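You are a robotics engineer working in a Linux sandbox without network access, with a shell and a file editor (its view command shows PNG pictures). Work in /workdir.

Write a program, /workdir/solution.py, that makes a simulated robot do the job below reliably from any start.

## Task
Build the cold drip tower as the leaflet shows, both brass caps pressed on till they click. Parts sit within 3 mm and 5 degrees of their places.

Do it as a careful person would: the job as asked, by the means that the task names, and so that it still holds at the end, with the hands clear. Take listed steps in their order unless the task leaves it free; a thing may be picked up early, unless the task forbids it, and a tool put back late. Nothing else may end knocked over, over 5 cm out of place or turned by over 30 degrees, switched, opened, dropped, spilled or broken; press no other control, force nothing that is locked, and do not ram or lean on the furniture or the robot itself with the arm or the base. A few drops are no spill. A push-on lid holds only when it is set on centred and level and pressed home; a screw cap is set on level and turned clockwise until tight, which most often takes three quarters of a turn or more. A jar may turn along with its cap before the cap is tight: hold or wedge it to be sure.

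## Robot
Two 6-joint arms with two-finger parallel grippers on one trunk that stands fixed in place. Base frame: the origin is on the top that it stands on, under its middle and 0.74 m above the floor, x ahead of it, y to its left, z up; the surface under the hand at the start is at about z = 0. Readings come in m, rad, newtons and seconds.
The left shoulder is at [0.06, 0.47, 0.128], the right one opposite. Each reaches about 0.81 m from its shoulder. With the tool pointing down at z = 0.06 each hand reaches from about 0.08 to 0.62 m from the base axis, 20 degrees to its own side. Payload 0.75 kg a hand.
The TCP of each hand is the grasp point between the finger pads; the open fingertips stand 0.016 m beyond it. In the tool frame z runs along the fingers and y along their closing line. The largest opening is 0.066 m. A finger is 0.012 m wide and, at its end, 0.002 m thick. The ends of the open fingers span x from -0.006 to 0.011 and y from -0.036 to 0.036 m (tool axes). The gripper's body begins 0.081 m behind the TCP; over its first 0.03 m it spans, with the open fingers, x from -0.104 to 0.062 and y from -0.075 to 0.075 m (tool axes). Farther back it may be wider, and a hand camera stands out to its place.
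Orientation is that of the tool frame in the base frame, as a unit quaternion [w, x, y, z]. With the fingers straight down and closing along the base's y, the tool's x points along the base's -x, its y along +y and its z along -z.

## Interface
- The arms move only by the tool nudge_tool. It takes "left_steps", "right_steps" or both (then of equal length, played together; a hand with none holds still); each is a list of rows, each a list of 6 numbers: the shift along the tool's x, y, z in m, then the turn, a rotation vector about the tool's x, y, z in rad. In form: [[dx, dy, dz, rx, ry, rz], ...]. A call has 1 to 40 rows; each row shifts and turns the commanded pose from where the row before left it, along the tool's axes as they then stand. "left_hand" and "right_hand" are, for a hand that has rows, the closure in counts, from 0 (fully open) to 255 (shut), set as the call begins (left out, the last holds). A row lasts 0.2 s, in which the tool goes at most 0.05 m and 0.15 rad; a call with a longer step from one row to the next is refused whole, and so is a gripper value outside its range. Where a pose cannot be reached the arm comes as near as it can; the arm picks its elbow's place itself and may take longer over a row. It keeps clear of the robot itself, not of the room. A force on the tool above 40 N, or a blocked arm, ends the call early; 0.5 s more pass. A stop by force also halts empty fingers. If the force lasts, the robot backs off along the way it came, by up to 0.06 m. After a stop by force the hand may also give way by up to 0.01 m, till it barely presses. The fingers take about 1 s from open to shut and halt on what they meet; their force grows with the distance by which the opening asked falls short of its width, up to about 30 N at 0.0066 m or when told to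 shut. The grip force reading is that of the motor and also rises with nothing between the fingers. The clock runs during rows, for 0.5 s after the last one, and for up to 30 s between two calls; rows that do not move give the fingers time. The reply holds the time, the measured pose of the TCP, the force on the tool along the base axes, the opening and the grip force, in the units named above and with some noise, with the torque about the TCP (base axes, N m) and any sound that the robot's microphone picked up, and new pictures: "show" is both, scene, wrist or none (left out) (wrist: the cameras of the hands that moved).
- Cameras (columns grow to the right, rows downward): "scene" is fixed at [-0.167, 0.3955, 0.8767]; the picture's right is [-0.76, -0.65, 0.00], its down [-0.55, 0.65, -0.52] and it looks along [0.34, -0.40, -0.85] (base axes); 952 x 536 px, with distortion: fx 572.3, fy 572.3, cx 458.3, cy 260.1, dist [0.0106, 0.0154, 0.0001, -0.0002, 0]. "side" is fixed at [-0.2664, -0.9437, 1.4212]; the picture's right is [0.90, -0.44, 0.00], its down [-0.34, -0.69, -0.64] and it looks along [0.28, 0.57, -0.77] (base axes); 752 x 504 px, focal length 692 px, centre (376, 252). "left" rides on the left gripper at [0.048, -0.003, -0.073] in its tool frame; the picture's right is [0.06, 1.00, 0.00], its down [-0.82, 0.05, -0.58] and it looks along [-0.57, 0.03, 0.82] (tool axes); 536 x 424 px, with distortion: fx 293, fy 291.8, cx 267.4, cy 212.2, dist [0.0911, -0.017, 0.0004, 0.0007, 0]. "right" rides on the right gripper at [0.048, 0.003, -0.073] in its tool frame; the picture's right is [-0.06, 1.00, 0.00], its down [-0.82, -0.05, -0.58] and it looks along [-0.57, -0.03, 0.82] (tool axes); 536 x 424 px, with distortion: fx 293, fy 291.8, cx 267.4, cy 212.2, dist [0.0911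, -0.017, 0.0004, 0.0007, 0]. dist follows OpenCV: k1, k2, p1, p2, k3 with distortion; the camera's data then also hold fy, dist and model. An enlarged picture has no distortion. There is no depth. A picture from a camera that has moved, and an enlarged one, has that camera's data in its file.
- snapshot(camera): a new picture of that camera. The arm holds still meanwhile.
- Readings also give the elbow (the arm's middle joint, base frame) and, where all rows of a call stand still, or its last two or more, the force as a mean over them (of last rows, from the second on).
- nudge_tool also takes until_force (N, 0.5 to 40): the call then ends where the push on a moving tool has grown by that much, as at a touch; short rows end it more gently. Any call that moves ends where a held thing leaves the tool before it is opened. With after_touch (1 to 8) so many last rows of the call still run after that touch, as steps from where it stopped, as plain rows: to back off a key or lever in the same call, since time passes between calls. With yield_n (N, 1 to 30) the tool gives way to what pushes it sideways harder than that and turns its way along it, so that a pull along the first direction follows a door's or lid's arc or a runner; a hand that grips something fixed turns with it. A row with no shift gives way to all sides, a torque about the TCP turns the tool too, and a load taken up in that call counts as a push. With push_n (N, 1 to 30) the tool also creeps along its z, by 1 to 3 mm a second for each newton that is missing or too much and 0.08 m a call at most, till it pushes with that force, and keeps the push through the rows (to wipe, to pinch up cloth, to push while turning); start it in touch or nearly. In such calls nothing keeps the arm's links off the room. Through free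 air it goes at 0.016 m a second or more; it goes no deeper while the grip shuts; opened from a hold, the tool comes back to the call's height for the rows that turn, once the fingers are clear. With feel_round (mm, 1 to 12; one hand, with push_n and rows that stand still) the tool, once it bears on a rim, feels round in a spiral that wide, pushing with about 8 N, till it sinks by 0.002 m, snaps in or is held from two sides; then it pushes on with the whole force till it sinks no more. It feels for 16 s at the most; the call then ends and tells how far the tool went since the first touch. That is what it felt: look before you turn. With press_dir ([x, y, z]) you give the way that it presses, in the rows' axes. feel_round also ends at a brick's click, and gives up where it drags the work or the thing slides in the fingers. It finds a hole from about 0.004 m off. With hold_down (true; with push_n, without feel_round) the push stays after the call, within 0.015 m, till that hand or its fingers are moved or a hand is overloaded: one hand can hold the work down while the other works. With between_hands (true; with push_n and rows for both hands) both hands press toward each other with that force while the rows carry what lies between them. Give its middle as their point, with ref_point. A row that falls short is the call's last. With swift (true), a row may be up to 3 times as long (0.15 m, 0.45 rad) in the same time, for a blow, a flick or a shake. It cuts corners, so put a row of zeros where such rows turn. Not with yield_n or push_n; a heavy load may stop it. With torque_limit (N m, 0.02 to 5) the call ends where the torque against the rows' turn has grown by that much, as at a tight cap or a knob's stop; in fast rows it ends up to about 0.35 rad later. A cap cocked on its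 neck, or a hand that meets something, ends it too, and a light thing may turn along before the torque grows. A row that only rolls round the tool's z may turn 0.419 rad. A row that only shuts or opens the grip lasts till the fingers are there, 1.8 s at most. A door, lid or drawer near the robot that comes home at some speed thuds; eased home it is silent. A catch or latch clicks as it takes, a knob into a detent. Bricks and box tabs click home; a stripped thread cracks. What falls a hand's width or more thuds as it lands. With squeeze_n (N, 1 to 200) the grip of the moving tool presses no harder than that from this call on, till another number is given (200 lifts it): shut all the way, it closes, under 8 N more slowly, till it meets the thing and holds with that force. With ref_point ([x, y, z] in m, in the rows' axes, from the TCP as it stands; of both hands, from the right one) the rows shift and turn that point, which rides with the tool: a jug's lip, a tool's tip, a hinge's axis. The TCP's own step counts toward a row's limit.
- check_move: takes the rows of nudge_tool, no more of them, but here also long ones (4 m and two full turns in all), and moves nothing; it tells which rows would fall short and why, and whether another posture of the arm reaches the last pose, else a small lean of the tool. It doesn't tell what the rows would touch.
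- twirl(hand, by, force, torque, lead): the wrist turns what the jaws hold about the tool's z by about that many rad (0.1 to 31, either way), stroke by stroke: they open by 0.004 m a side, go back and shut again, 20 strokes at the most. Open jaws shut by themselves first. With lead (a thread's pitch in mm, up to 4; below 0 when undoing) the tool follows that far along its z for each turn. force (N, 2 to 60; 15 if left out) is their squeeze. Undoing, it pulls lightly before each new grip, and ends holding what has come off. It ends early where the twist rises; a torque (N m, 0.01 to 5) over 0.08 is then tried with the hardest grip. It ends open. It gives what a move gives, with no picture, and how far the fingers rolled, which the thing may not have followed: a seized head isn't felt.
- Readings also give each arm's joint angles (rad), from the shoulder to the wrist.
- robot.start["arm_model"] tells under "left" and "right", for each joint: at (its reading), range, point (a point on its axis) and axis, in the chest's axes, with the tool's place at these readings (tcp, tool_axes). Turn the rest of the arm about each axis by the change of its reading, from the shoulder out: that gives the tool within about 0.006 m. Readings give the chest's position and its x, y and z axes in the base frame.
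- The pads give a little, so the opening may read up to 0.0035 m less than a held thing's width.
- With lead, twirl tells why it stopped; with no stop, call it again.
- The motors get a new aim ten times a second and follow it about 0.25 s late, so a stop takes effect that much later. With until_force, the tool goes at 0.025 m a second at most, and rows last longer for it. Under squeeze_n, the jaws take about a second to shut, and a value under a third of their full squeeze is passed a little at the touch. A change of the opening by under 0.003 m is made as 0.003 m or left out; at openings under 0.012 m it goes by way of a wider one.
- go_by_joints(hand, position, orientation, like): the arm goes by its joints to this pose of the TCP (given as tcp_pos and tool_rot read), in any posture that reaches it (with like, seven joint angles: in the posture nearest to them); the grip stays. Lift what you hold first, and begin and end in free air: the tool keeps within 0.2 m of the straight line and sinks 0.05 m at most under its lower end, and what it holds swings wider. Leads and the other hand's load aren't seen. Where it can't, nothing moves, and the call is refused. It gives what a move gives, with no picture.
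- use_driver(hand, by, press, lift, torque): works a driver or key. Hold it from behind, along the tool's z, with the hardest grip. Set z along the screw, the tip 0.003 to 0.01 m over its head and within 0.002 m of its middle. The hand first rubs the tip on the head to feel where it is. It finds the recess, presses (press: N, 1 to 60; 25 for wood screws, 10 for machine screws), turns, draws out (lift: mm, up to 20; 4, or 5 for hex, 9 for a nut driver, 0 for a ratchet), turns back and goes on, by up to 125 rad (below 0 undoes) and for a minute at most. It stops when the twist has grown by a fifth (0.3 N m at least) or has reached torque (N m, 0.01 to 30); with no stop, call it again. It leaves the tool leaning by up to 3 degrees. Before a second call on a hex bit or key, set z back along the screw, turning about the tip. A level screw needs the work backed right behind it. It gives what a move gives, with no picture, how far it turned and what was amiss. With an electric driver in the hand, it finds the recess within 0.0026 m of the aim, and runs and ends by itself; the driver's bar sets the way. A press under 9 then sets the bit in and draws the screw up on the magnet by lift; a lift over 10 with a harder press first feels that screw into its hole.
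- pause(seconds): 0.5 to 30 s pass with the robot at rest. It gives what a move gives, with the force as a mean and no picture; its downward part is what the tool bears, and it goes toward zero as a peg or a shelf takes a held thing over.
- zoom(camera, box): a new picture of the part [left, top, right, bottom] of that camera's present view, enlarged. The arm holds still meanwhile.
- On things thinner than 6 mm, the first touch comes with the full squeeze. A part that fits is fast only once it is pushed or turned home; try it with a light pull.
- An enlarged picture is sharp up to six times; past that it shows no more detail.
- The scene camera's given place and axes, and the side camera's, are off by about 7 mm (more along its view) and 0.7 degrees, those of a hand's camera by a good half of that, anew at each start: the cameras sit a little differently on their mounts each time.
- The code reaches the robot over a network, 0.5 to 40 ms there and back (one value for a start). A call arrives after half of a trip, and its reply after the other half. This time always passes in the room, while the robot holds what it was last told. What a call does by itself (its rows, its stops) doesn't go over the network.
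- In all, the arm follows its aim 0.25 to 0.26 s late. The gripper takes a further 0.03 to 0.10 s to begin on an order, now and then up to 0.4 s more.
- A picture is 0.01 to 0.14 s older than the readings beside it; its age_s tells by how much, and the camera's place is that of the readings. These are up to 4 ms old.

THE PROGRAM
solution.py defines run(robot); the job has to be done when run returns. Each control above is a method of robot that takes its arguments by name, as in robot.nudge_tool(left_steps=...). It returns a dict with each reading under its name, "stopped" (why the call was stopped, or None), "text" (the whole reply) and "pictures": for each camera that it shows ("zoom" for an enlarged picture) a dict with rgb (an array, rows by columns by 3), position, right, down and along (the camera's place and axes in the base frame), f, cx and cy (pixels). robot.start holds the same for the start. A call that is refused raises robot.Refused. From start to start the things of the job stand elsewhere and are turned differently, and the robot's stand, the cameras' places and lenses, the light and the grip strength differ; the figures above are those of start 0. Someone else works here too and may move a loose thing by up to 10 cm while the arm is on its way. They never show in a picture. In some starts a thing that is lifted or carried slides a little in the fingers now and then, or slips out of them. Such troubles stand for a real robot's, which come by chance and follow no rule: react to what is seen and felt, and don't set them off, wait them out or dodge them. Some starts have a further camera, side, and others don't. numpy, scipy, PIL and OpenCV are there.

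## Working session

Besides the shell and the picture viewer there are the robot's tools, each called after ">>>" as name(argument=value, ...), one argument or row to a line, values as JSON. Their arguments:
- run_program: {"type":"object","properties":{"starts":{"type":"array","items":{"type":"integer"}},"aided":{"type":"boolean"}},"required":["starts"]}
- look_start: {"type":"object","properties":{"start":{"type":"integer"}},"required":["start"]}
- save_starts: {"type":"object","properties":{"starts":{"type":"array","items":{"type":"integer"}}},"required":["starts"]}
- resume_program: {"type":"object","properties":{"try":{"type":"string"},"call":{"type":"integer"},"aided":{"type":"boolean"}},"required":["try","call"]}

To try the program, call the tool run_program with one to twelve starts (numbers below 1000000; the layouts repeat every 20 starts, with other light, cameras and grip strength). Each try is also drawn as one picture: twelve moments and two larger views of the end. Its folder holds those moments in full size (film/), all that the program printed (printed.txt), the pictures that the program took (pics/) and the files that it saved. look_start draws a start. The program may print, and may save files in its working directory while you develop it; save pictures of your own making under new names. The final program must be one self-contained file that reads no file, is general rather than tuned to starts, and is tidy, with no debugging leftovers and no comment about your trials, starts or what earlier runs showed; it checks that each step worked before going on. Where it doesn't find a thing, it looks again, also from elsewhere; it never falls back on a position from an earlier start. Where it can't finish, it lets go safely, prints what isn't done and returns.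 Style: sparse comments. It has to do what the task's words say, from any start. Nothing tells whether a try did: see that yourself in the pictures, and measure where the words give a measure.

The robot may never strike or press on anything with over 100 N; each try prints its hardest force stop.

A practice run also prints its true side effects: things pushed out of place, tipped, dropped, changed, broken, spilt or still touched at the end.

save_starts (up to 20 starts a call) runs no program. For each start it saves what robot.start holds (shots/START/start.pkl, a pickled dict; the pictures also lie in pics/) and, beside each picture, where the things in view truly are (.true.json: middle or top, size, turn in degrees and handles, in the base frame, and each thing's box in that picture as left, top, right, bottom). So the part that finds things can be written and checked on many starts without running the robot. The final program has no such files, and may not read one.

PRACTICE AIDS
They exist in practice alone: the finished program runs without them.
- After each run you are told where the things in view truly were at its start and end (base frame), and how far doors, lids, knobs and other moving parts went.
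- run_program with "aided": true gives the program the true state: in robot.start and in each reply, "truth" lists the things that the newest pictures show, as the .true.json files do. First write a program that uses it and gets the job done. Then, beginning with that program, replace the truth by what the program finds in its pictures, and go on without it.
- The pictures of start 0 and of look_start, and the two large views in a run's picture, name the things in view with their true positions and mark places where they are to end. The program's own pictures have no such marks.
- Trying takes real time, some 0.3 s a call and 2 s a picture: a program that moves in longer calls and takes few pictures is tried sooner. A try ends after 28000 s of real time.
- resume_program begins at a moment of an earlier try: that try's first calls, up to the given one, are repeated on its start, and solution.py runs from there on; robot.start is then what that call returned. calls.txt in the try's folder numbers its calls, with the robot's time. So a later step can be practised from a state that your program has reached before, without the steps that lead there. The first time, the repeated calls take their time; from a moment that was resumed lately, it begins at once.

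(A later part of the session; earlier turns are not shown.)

View /workdir/runs/014_start42/film.png

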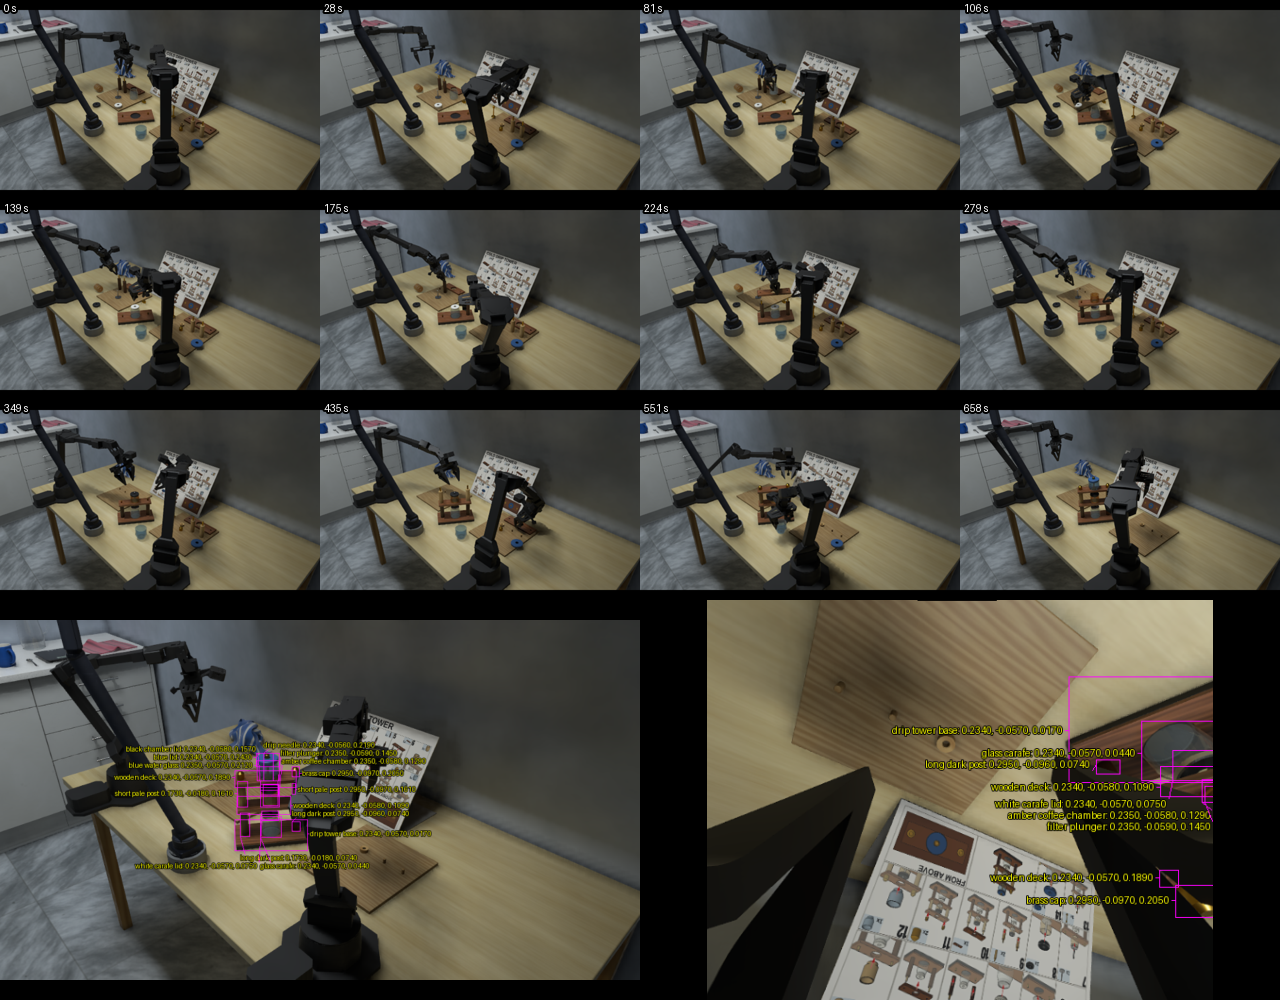

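```bash
cd /workdir/runs; for r in 40 41 42 46 52 53 57 58; do echo == $r; awk '/^FILL/{printf "%s%s:", (n++?" | ":""), $3} /stir/{printf "s"} /steer/{printf "."} /press/{printf "P"} /TROUBLE/{printf "!"} END{print ""}' 014_start$r/log.txt; grep -E "INSPECT (glass|needle|blue)|False" 014_start$r/log.txt | tr '\n' ' '; echo; done; sed -n '/FILL 4/,$p' 014_start57/log.txt | cut -c1-220 | head -32
```

```text
== 40
carafe:.... | white:.... | dark:..... | dark:..... | deck:...... | chamber:..... | plunger:........ | black:.......ssssss | pale:..... | pale:..... | deck:!...... | cap:....PPP | cap:....PPP | glass:.... | needle:........... | blue:........
 INSPECT glass [0.4 -1.2 -0.8] 1.1 True  INSPECT needle [-0.2 0.9 -10.3] 1.4 True  INSPECT blue lid [0.0 0.0 -0.1] 0.0 True 
== 41
carafe:.... | white:.... | dark:..... | dark:..... | deck:...... | chamber:..... | plunger:......... | black:....... | pale:..... | pale:..... | deck:...... | cap:....PPP | cap:!.....PP | glass:!..... | needle:.......... | blue:........
 INSPECT glass [0.9 1.3 -0.1] 1.2 True  INSPECT needle [0.5 -0.0 -11.5] 0.4 True  INSPECT blue lid [-0.2 -0.2 0.1] 0.2 True 
== 42
carafe:.... | white:.... | dark:..... | dark:..... | deck:...... | chamber:..... | plunger:....... | black:.......s | pale:..... | pale:..... | deck:..... | cap:....PP | cap:....PP | glass:..... | needle:......... | blue:........
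 INSPECT glass [0.3 1.0 0.1] 0.3 True  INSPECT needle [-0.6 0.2 -11.7] 0.2 True  INSPECT blue lid [-0.1 -0.0 -0.1] 0.5 True 
== 46
carafe:.... | white:.... | dark:...ssssss!..... | dark:....ss. | deck:...... | chamber:..... | plunger:........ | black:...... | pale:..... | pale:..... | deck:...... | cap:....PP | cap:.....PP | glass:..... | needle:.......... | blue:.........ss
 INSPECT glass [-0.9 -2.4 -0.2] 1.6 True  INSPECT needle [0.2 0.5 -5.9] 4.1 True  INSPECT blue lid [-0.2 0.2 -0.0] 0.3 True 
== 52
carafe:.... | white:.... | dark:.... | dark:..... | deck:...... | chamber:..... | plunger:....... | black:....... | pale:..... | pale:..... | deck:...... | cap:.....PPP | cap:.....PPP | glass:..... | needle:......... | blue:.........
 INSPECT glass [-0.4 0.8 -0.3] 0.8 True  INSPECT needle [0.5 0.8 0.4] 0.5 False  INSPECT blue lid [0.1 -0.3 -0.0] 0.1 True 
== 53
carafe:.... | white:.... | dark:..... | dark:..... | deck:...... | chamber:..... | plunger:........ | black:...... | pale:..... | pale:..... | deck:....... | cap:....PPP | cap:.....PPP | glass:..... | needle:......... | blue:.........
 INSPECT glass [0.3 -0.7 -0.2] 0.6 True  INSPECT needle [-0.5 0.4 1.9] 1.1 True  INSPECT blue lid [-0.1 0.1 -0.1] 0.2 True 
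== 57
carafe:.... | white:.... | dark:..... | dark:..... | deck:.....ssssss!

== 58
carafe:.... | white:.... | dark:..... | dark:..... | deck:...... | chamber:..... | plunger:........ | black:........ | pale:..... | pale:..... | deck:.....ssss... | cap:.....PP | cap:.....PPP | glass:..... | needle:......... | blue:........
 INSPECT glass [-1.0 -1.4 -0.2] 0.7 True  INSPECT needle [0.3 0.2 -11.6] 0.2 True  INSPECT blue lid [0.1 -0.3 -0.2] 0.2 True 
FILL 4 deck call 126 cpu 52
 take right deck at [438.6 -302.8 9.8] lean 0 tilt 0.70
  look 21 c128 t194  r:deck0.50
  look 22 c130 t196  r:deck0.38
  gripped width 55.4 force 24.6 inhand [10.6 -0.0 20.0] ax [-36.9 0.0 -43.8]
  look 23 c140 t217  inhand [12.3 0.0 14.7] ax [-34.1 -0.3 -46.0] off [6.6 0.3 62.4] [3.5 0.8] l:deck0.49 r:deck0.46
   steer [37.0]  -> [-0.0 -0.2 32.1] [-0.2 0.2] F [5.4 6.8 0.4]
   steer [28.0]  -> [0.6 -0.9 26.0] [-0.2 0.4] F [6.0 5.9 0.8]
  look 24 c144 t221  inhand [12.1 0.0 14.9] ax [-34.1 -0.3 -46.0] off [0.4 -0.8 25.9] [-0.2 0.4] l:deck0.36 r:deck0.45 r:darkpo0.07
   steer [19.9]  -> [1.4 0.2 19.1] [-0.2 0.1] F [-0.8 -1.6 0.8]
   steer [9.1]  -> [-0.4 1.1 11.3] [0.2 -0.3] F [0.8 0.8 7.6]
   steer [1.3]  -> [-1.9 2.5 11.4] [0.8 -1.4] F [3.6 1.0 17.7]
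   stir [7.9] [0.8] -> [0.4 1.3 11.0] [-0.2 -0.4] F [-4.4 -5.3 4.1]
   stir [7.5] [1.2] -> [1.7 -0.1 10.9] [-0.2 -0.4] F [3.7 4.8 1.0]
  look 25 c151 t231  inhand [15.0 0.6 11.9] ax [-41.5 -0.0 -39.5] off [5.5 -0.5 11.6] [-10.0 -0.5] l:deck0.33 l:darkpo0.25 r:deck0.30 r:darkpo0.16
   stir [8.1] [1.6] -> [0.5 -0.4 10.4] [0.3 -0.3] F [-3.7 -3.0 2.9]
   stir [6.9] [2.0] -> [0.9 -0.6 10.4] [-0.2 -0.6] F [-4.0 -4.0 4.3]
   stir [6.9] [2.4] -> [-0.2 0.4 10.5] [0.4 -0.6] F [4.1 5.7 1.6]
   stir [7.0] [2.8] -> [1.7 0.1 10.5] [-0.2 -0.4] F [3.7 4.5 1.8]
  TROUBLE the deck does not go in
  look 26 c158 t247  inhand [14.7 0.9 9.4] ax [-47.5 -0.8 -32.0] off [6.8 0.1 79.2] [-9.7 0.5] r:deck0.55
Traceback (most recent call last):
  File "/workdir/runs/014_start57/live.py", line 1600, in fill
    self.insert(hand, slot)
    ~~~~~~~~~~~^^^^^^^^^^^^
  File "/workdir/runs/014_start57/live.py", line 1566, in insert
    raise Trouble(f'the {slot.kind} does not go in')
live.Trouble: the deck does not go in

During handling of the above exception, another exception occurred:

Traceback (most recent call last):
```

```bash
cd /workdir/dev; wc -l m*.py hooks.py build.py; cat build.py; cat hooks.py; ls ../runs
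```

```text
  144 m1.py
  521 m2.py
  153 m3.py
  196 m4.py
  188 m5.py
  131 m6.py
  298 m7.py
   66 hooks.py
   10 build.py
 1707 total
import sys,glob
o=dict(RESUME=None,LAST=99,KEEP=True); o.update({a.split('=')[0]:eval(a.split('=',1)[1]) for a in sys.argv[1:]})
src=''.join(open(f).read() for f in sorted(glob.glob('/workdir/dev/m[0-9].py')))
open('/workdir/dev/live.py','w').write(src+''.join(f'\n{k}={v!r}' for k,v in o.items())+open('/workdir/dev/hooks.py').read())
open('/workdir/solution.py','w').write('''import os,sys
os.environ['OMP_NUM_THREADS']=os.environ['OPENBLAS_NUM_THREADS']='1'
def run(robot):
    import shutil; shutil.copy('/workdir/dev/live.py','live.py'); sys.path.insert(0,os.getcwd())
    import live; live.run(robot)
''')

# ---- development hooks
import pickle,time,os,traceback
_L=open('log.txt','w'); _N=[0]
def log(*a): print(*a,file=_L,flush=True)
def f1(v,k=1e3): return '['+' '.join(f'{x*k:.1f}' for x in np.ravel(v))+']'
class Spy:
    def __init__(s,r): s.r=r; s.start=r.start; s.n=0; s.Refused=r.Refused
    def __getattr__(s,name):
        def f(**k):
            s.n+=1; r=getattr(s.r,name)(**k)
            snd=[l for l in r.get('text','').split('\n') if any(w in l.lower() for w in ('sound','click','thud','heard','left the','slip'))]
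            if snd or r.get('stopped'): log('   !!',s.n,name,r.get('stopped'),snd)
            return r
        return f
def wrap(cls,name,before=None,after=None):
    f=getattr(cls,name)
    def g(self,*a,**k):
        if before: before(self,*a,**k)
        r=f(self,*a,**k)
        if after: after(self,r,*a,**k)
        return r
    setattr(cls,name,g)
def _look(self,views,hands,doubts=()):
    _N[0]+=1; cur=getattr(self,'cur',None); txt=''
    ims=[]
    for v in views:
        im=(255*(cv2.resize(np.ascontiguousarray(v.rgb[:,:,::-1]),None,fx=1.5,fy=1.5,interpolation=cv2.INTER_CUBIC)/255.)**0.7).astype(np.uint8)
        for s in self.seen:
            if s.view is v:
                for p in (s.u+.5)*1.5-.5: cv2.circle(im,(int(p[0]*8),int(p[1]*8)),5,(0,255,0) if s.support>0.25 else (0,0,255),-1,cv2.LINE_AA,3)
        ims.append(im)
    cv2.imwrite(f'l{_N[0]:03d}.jpg',np.hstack(ims),[1,88])
    if KEEP: pickle.dump((self.x,self.P,self.span,self.things,[(v.hand,cv2.imencode('.png',v.rgb)[1],v.f,v.centre,v.stance,v.whole[::1].tobytes() if 0 else None) for v in views]),open(f'l{_N[0]:03d}.pkl','wb'))
    for h,a in self.arms.items():
        if a.load:
            H=self.where(a.load); txt+=f' inhand {f1(H[:3,3])} ax {f1(H[:3,2],57.3)}'
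            if cur is not None: E=self.offset(h,self.seat(cur)); txt+=f' off {f1(E[:3,3])} {f1(E[:2,2],57.3)}' if norm(E[:2,3])<0.03 else ''
    log(f'  look {_N[0]} c{self.robot.n} t{self.reply["clock"]:.0f}',txt,' '.join(f'{s.view.hand[0]}:{s.thing.kind.replace(" ","")[:6]}{s.support:.2f}' for s in self.seen if s.support<0.25 or (cur is not None and s.thing.kind==cur.kind)))
wrap(Rig,'look',after=_look)
def _steer(self,r,hand,seat,h,*a,**k): E=self.offset(hand,seat); log(f'   {"stir" if a else "steer"} {f1(h)} {f1(a) if a else ""} -> {f1(E[:3,3])} {f1(E[:2,2],57.3)} F {f1(self.reply[hand+"_ft_force"],1)}')
wrap(Job,'steer',after=_steer); wrap(Job,'stir',after=_steer)
wrap(Job,'rescan',before=lambda s,h:log(' RESCAN',s.missing()),after=lambda s,r,h:log(' rescanned; missing',s.missing(),[(t.kind,f1(s.where(t)[:3,3]),round(lean(s.where(t)))) for t in s.loose()]))
wrap(Job,'survey',after=lambda s,r,l:log('missing',s.missing(),'base',f1(s.where(s.base)[:3,3]),[(t.kind,f1(s.where(t)[:3,3]),round(lean(s.where(t)))) for t in s.loose() if lean(s.where(t))>3]))
def _take(self,hand,thing,G): log(f' take {hand} {thing.kind} at {f1(self.where(thing)[:3,3])} lean {lean(self.where(thing)):.0f} tilt {np.arccos(np.clip(-G[2,2],-1,1)):.2f}')
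wrap(Job,'take',before=_take)
wrap(Job,'attach',after=lambda s,r,h,t: log(f'  gripped width {s.arms[h].opening*1e3:.1f} force {s.reply[h+"_finger_force"]} inhand {f1(s.where(t)[:3,3])} ax {f1(s.where(t)[:3,2],57.3)}'))
def _fill(self,slot):
    self.cur=slot; r=self.robot; self.robot=None; seen=getattr(self,'seen',None); self.seen=[]; rep=self.reply; self.reply={k:v for k,v in rep.items() if k!='pictures'}
    pickle.dump((self,_N[0]),open(f'state{self.slots.index(slot)}.pkl','wb')); self.robot=r; self.seen=seen
    log(f'FILL {self.slots.index(slot)} {slot.kind} call {r.n} cpu {time.process_time():.0f}')
wrap(Job,'fill',before=_fill)
def run(robot):
    cv2.setNumThreads(1)
    try:
        if RESUME:
            job,_N[0]=pickle.load(open(RESUME[0],'rb')); job.robot=Spy(robot); job.robot.n=RESUME[1]; job.read(robot.start)
            for t in job.things: t.shape=SHAPES[t.kind]
            old=job.slots; job.slots=job.lay_out()
            for a,b in zip(old,job.slots): b.thing=a.thing; b.spot[0]=a.spot[0]
        else:
            job=Job(Spy(robot)); assert job.survey(0); job.slots=job.lay_out()
        for slot in job.slots[:LAST]:
            if slot.thing is None: job.fill(slot)
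        for h in SIDE: job.travel(h,rest_posture(h))
    except Exception: log(traceback.format_exc()); print(traceback.format_exc()[-300:])
002_start7
003_start11
003_start3
003_start5
003_start7
004_start3
004_start7
005_start10
005_start17
005_start7
005_start9
006_start17
006_start7
007_start10
007_start7
008_start10
008_start7
009_start20
009_start21
009_start22
009_start23
009_start24
009_start25
009_start26
009_start27
009_start28
009_start29
010_start7
011_start30
011_start31
011_start32
011_start33
011_start34
011_start35
011_start36
011_start37
011_start38
011_start39
012_start24
012_start27
013_start44
013_start47
013_start50
013_start59
014_start40
014_start41
014_start42
014_start46
014_start52
014_start53
014_start57
014_start58
```

```bash
cd /workdir/dev; cat m7.py
```

```text
# Handling a part

STIFFNESS = np.array([200, 200, 350, 60, 130, 60])


class Hands(Scout):
    def holds(self, hand, thing):
        return -5 * MM < self.arms[hand].opening - GRIPS[thing.kind][0] * MM < 2.5 * MM

    def attach(self, hand, thing):
        """The closed fingers have centred the thing between them."""
        H = inv(self.tcp(hand)) @ self.where(thing)
        pad = np.array([4, 0, 16 - GRIPS[thing.kind][2]]) * MM
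        held = apply(inv(H), pad) * [bool(thing.shape.slabs), 0, 1]
        if thing.shape.slabs:
            turn = np.cross(H[:3, 1], [0, np.sign(H[1, 1]), 0])
        else:
            turn = np.cross(H[:3, 2], H[:3, 2] * [1, 0, 1])
            H = H @ pose(R=about(2, np.arctan2(-H[1, 0], H[1, 1])))
        R = rot(turn) @ H[:3, :3]
        H = pose(apply(H, held) * [1, 0, 1] - R @ held, R)
        A = adjoint(inv(H) @ pose(pad))
        self.set(thing, H, A @ spread([1.2, 0.5, 1.2], [1, 2.5, 1]) @ A.T, hand)
        self.arms[hand].load = thing

    def watch(self, hand, hands=SIDE):
        """Looks, and allows for the held thing having slid between the fingers."""
        thing = self.arms[hand].load
        A = adjoint(inv(self.where(thing)) @ pose([0.004, 0, 0.01]))
        self.look(hands, [(thing, A @ spread([3, 0.5, 3], [1.5, 8, 1.5]) @ A.T)])

    def take(self, hand, thing, G):
        planned = self.where(thing)
        self.travel(hand, self.solve(hand, backed(planned @ G, [BACK, 0])), OPEN)
        for distance, doubt in ((22 * MM, 3), (0, 1.5)):
            self.look([hand], [(thing, jiggle(thing, doubt, doubt))])
            if not self.present(thing):
                self.forget(thing)
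                raise Trouble(f'the {thing.kind} is not where it was')
            if norm(apply(self.where(thing), thing.shape.middle) - apply(planned, thing.shape.middle)) > 6 * MM:
                raise Trouble(f'the {thing.kind} has shifted')
            self.settle(thing)
            self.glide(hand, backed(self.where(thing) @ G, [distance])[0], 8 * MM if distance else 5 * MM,
                       **jaws(hand, gaping(thing.kind)))
        for _ in range(2):
            if norm(gap(self.tcp(hand), self.where(thing) @ G)[:3]) > 1.2 * MM:
                self.glide(hand, self.where(thing) @ G)
        self.grip(hand, 0)
        if not self.holds(hand, thing):
            self.forget(thing)
            raise Trouble(f'the {thing.kind} is not in the grip')
        self.home = planned
        self.attach(hand, thing)
        self.glide(hand, shifted(self.tcp(hand), UP * RISE))

    def offset(self, hand, seat):
        """Pose of the held thing from its seat."""
        return inv(seat) @ self.tcp(hand) @ self.where(self.arms[hand].load)

    def over(self, hand, seat, spots):
        """Poses of the tool that hold the thing upright at these spots over its seat."""
        thing, R = self.arms[hand].load, upright(self.offset(hand, seat))[:3, :3]
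        if thing.shape.slabs:
            R = about(2, np.pi * (R[0, 0] < 0))
        return seat @ pose(spots, R) @ inv(self.where(thing))

    def steer(self, hand, seat, height, **options):
        self.glide(hand, self.over(hand, seat, UP * height), 5 * MM, **options)
        return self.offset(hand, seat)[2, 3]

    def stir(self, hand, seat, height, radius):
        """Bears down lightly while going round in a circle."""
        angles = np.linspace(0, 2 * np.pi, 9)[1:] + self.rng.uniform(0, 2 * np.pi)
        spots = np.r_[np.c_[radius * np.cos(angles), radius * np.sin(angles), np.full(8, height)], [UP * height]]
        self.follow({hand: self.solve(hand, self.over(hand, seat, spots))}, learn=False)
        return self.offset(hand, seat)[2, 3]

    def sink(self, hand, seat, gate, height):
        """Lowers the held thing through a gate to this height over its seat, feeling round where it catches."""
        now, tries = self.offset(hand, seat)[2, 3], 0
        while now > height + 1.2 * MM and tries < 7:
            if tries == 3:
                self.watch(hand)
                now = self.offset(hand, seat)[2, 3]
            before, stride = now, 6 * MM if now > gate - 3 * MM else 10 * MM
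            if tries:
                now = self.stir(hand, seat, max(now - 3.5 * MM, height - 2 * MM), (0.4 + 0.4 * tries) * MM)
            else:
                now = self.steer(hand, seat, max(now - stride, height - 1.5 * MM), learn=False)
            tries = 0 if now < before - 1.5 * MM else tries + 1
        return now < height + 3.5 * MM

    def press(self, hand, seat):
        """Pushes the held cap down from the shoulder till it clicks, with each joint braced for its share."""
        arm = self.arms[hand]
        q, levers, height = arm.q, -jacobian(arm.side, arm.q)[2], self.offset(hand, seat)[2, 3]
        way = np.eye(6)[1]
        for force in (6, 11, 16, 21, 26, 31):
            if not self.clicked:
                self.send({hand: arm.rows([q + arm.lag(q, way) + way * height / levers[1] + force * levers / STIFFNESS])})
                log('   press', force, 'err', f1(q - arm.q), 'off', f1(self.offset(hand, seat)[:3, 3]), f1(self.offset(hand, seat)[:2, 2], 57.3),
                    'F', self.reply[hand + '_ft_force'], 'lever', f1(levers))
        arm.way = np.zeros(6)
        self.send({hand: arm.rows(np.linspace(arm.aim, arm.q + arm.lag(arm.q, arm.way), 4)[1:])})

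    def release(self, hand, parent=None):
        arm, thing = self.arms[hand], self.arms[hand].load
        T = self.tcp(hand) @ self.where(thing)
        self.grip(hand, min(GRIPS[thing.kind][0] * MM + 12 * MM, OPEN))
        arm.load = None
        self.set(thing, inv(self.where(parent)) @ T if parent else T, jiggle(thing, 1.5, 2), parent)
        self.glide(hand, backed(self.tcp(hand), [BACK])[0], 12 * MM)

    def posture(self, hand, goal, entry):
        """The best pose of the tool for setting the held thing down there, and the postures to and from it."""
        thing = self.arms[hand].load
        places = spins(thing, goal) @ inv(self.where(thing))
        tolls = self.place_toll(hand, thing, places, entry)
        if not np.isfinite(tolls.min()):
            raise Trouble(f'no way to set down the {thing.kind}')
        T = places[tolls.argmin()]
        return T, self.solve(hand, np.concatenate([raised(T, [entry + RISE, 0]), backed(T, [BACK])]))

    def set_down(self, hand, goal):
        thing = self.arms[hand].load
        self.watch(hand, [hand])
        T, q = self.posture(hand, shifted(goal, UP * 2 * MM), 0)
        goal = T @ self.where(thing)
        self.travel(hand, q)
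        self.watch(hand, [hand])
        for height, learn in ((8 * MM, True), (-3 * MM, False)):
            self.glide(hand, shifted(goal, UP * height) @ inv(self.where(thing)), 5 * MM, learn=learn)
        self.release(hand)
        self.look([hand], [(thing, jiggle(thing, 3, 4))])

    def rise(self, hand, height):
        """Goes straight up, or as nearly so as the arm can."""
        T, side = self.tcp(hand), SIDE[hand]
        inward = (shoulder(side) - T[:3, 3]) * [1, 1, 0]
        for share, drift in itertools.product((1, 0.5), (0, 0.5, 1.5)):
            goal = shifted(T, share * height * (UP + drift * inward))
            if np.isfinite(strain(self.solve(hand, goal))):
                return self.glide(hand, goal)


# The job

# Kind, distance from the middle, height of the seat, what centres it, and the heights over the seat at which it enters
STEPS = [
    ('carafe', 0, 14, 'base', [6]),
    ('white lid', 0, 68, 'carafe', [6]),
    ('dark post', 72, 20, 'base', [13]),
    ('deck', 0, 104, 'dark post', [23]),
    ('chamber', 0, 102, 'deck', [12]),
    ('plunger', 0, 118, 'chamber', [38]),
    ('black lid', 0, 150, 'chamber', [22, 6]),
    ('pale post', 72, 114, 'dark post', [13]),
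    ('deck', 0, 184, 'pale post', [23]),
    ('cap', 72, 194, 'pale post', [13]),
    ('glass', 0, 182, 'deck', [12]),
    ('needle', 0, 190, 'glass', [52, 8]),
    ('blue lid', 0, 236, 'glass', [36, 6]),
]


class Slot:
    """A place in the tower."""

    def __init__(self, kind, x, z, carriers, gates):
        self.kind, self.carriers, self.gates = kind, carriers, np.array(gates) * MM
        self.spot, self.thing = np.array([x, 0, z]) * MM, None


class Job(Hands):
    def lay_out(self):
        """The slots in the leaflet's order; of a pair, the one farther from the parts comes first."""
        slots, base = [], self.where(self.base)
        for kind, x, z, carrier, gates in STEPS:
            near = shoulder(-np.sign(sum(self.where(t)[1, 3] for t in self.things if t.kind == kind)))
            far = 1 if base[:3, 0] @ (base[:3, 3] - near) > 0 else -1
            for side in (far, -far)[:1 + bool(x)]:
                under = [s for s in slots if s.kind == carrier and s.spot[0] * side * x >= 0]
                slots.append(Slot(kind, side * x, z, under[-1 - (kind == 'deck'):], gates))
        return slots

    def seat(self, slot):
        """Where the slot's part belongs, as the parts under it stand."""
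        base = self.where(self.base)
        tops = np.array([apply(inv(base) @ self.where(s.thing), UP * s.thing.shape.height) for s in slot.carriers])
        spot, yaw = slot.spot.copy(), 0
        if slot.carriers:
            spot[:2] = tops[:, :2].mean(0)
        if len(slot.carriers) == 2:
            yaw = np.arctan((tops[0, 1] - tops[1, 1]) / (tops[0, 0] - tops[1, 0]))
        return base @ pose(spot, about(2, yaw))

    def choose(self, slot):
        """The part for a slot, the hand and grip, and a stopover if there is no direct way."""
        parts, seat, entry = self.loose([slot.kind]), self.seat(slot), slot.gates[0]
        if not parts:
            raise Trouble('it is not seen')
        options = [(*self.grasp(part, self.where(part), seat, entry), None) for part in parts]
        costs = np.array([option[0] for option in options])
        if slot.kind == 'deck' and len(parts) == 2:
            upper = shifted(seat, UP * 80 * MM)
            costs += [min(self.grasp(part, self.where(part), upper, entry)[0], 20) for part in parts[::-1]]
        if not np.isfinite(costs).any():
            options = [self.stopover(part, seat, entry) for part in parts]
            costs = np.array([option[0] for option in options])
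        if not np.isfinite(costs).any():
            raise Trouble('there is no way to take it')
        return parts[costs.argmin()], *options[costs.argmin()][1:]

    def carry(self, hand, slot):
        """Brings the held thing over its slot, and the other hand's camera beside it."""
        T, q = self.posture(hand, self.seat(slot), slot.gates[0])
        target = self.seat(slot)[:3, 3] + UP * slot.gates[-1]
        worker = self.bulk(hand, np.r_[q, [self.arms[hand].q]])
        post = self.lookout(other(hand), target, worker + ((T @ mount(SIDE[hand]))[:3, 3] - target,))
        self.travel(other(hand), rest_posture(other(hand)) if post is None else post, OPEN)
        self.travel(hand, q)
        self.watch(hand)

    def insert(self, hand, slot):
        entry, self.clicked = slot.gates[0], False
        for above in (14 * MM, 5 * MM):
            self.steer(hand, self.seat(slot), entry + above)
        for gate, height in zip(slot.gates, list(slot.gates[1:] + 5 * MM) + [3 * MM * (slot.kind == 'cap')]):
            self.watch(hand)
            if not self.sink(hand, self.seat(slot), gate, height):
                raise Trouble(f'the {slot.kind} does not go in')
        if slot.kind == 'cap':
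            self.press(hand, self.seat(slot))

    def inspect(self, slot, thing):
        """Takes the thing as built in if it is seen to sit in its seat."""
        for part in self.things:
            if part.parent is self.base:
                self.loosen(part, jiggle(part, [0.3, 0.3, 0.05], 0.1))
        self.look(SIDE, [(thing, jiggle(thing, 2, 3))])
        E = inv(self.seat(slot)) @ self.where(thing)
        log(' INSPECT', slot.kind, f1(E[:3, 3]), round(lean(E), 1), self.present(thing))
        if slot.kind in ('glass', 'needle', 'blue lid'):
            slot.thing = thing
            return
        if abs(E[2, 3]) > 2 * MM or norm(E[:2, 3]) > 4 * MM or lean(E) > 3.5 or (slot.kind == 'cap' and not self.clicked):
            self.set(thing, self.where(thing), jiggle(thing, 1, 1))
            raise Trouble(f'the {slot.kind} does not sit right')
        T = inv(self.where(self.base)) @ self.seat(slot) @ pose(R=upright(E)[:3, :3])
        self.pin_down(thing, T, [0.5, 0.5, 0.2], [0.15, 0.15, 99])
        slot.thing = thing

    def fill(self, slot):
        hand = 'left'
        for _ in range(8):
            try:
                if self.missing():
                    self.rescan(hand)
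                thing, hand, G, stopover = self.choose(slot)
                self.take(hand, thing, G)
                if stopover is not None:
                    self.set_down(hand, stopover)
                    continue
                self.carry(hand, slot)
                self.insert(hand, slot)
                self.release(hand, self.base)
                return self.inspect(slot, thing)
            except Trouble as trouble:
                print(f'{slot.kind}: {trouble}')
                log('  TROUBLE', trouble)
                self.recover(hand)
        raise Trouble('too many tries')

    def recover(self, hand):
        arm = self.arms[hand]
        if arm.load:
            self.grip(hand, 0)
            if self.holds(hand, arm.load):
                self.rise(hand, 70 * MM)
                self.set_down(hand, self.home)
            else:
                self.forget(arm.load)
                arm.load = None
        self.grip(hand, max(arm.opening, 30 * MM))
        self.rise(hand, max(0.15 - self.tcp(hand)[2, 3], 40 * MM))

    def build(self):
        if not any(self.survey(lower) for lower in (0, 0.02, 0.04)):
            raise Trouble('the base and the boards are not seen')
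        self.slots = self.lay_out()
        for slot in self.slots:
            self.fill(slot)


def run(robot):
    Job(robot).build()
```

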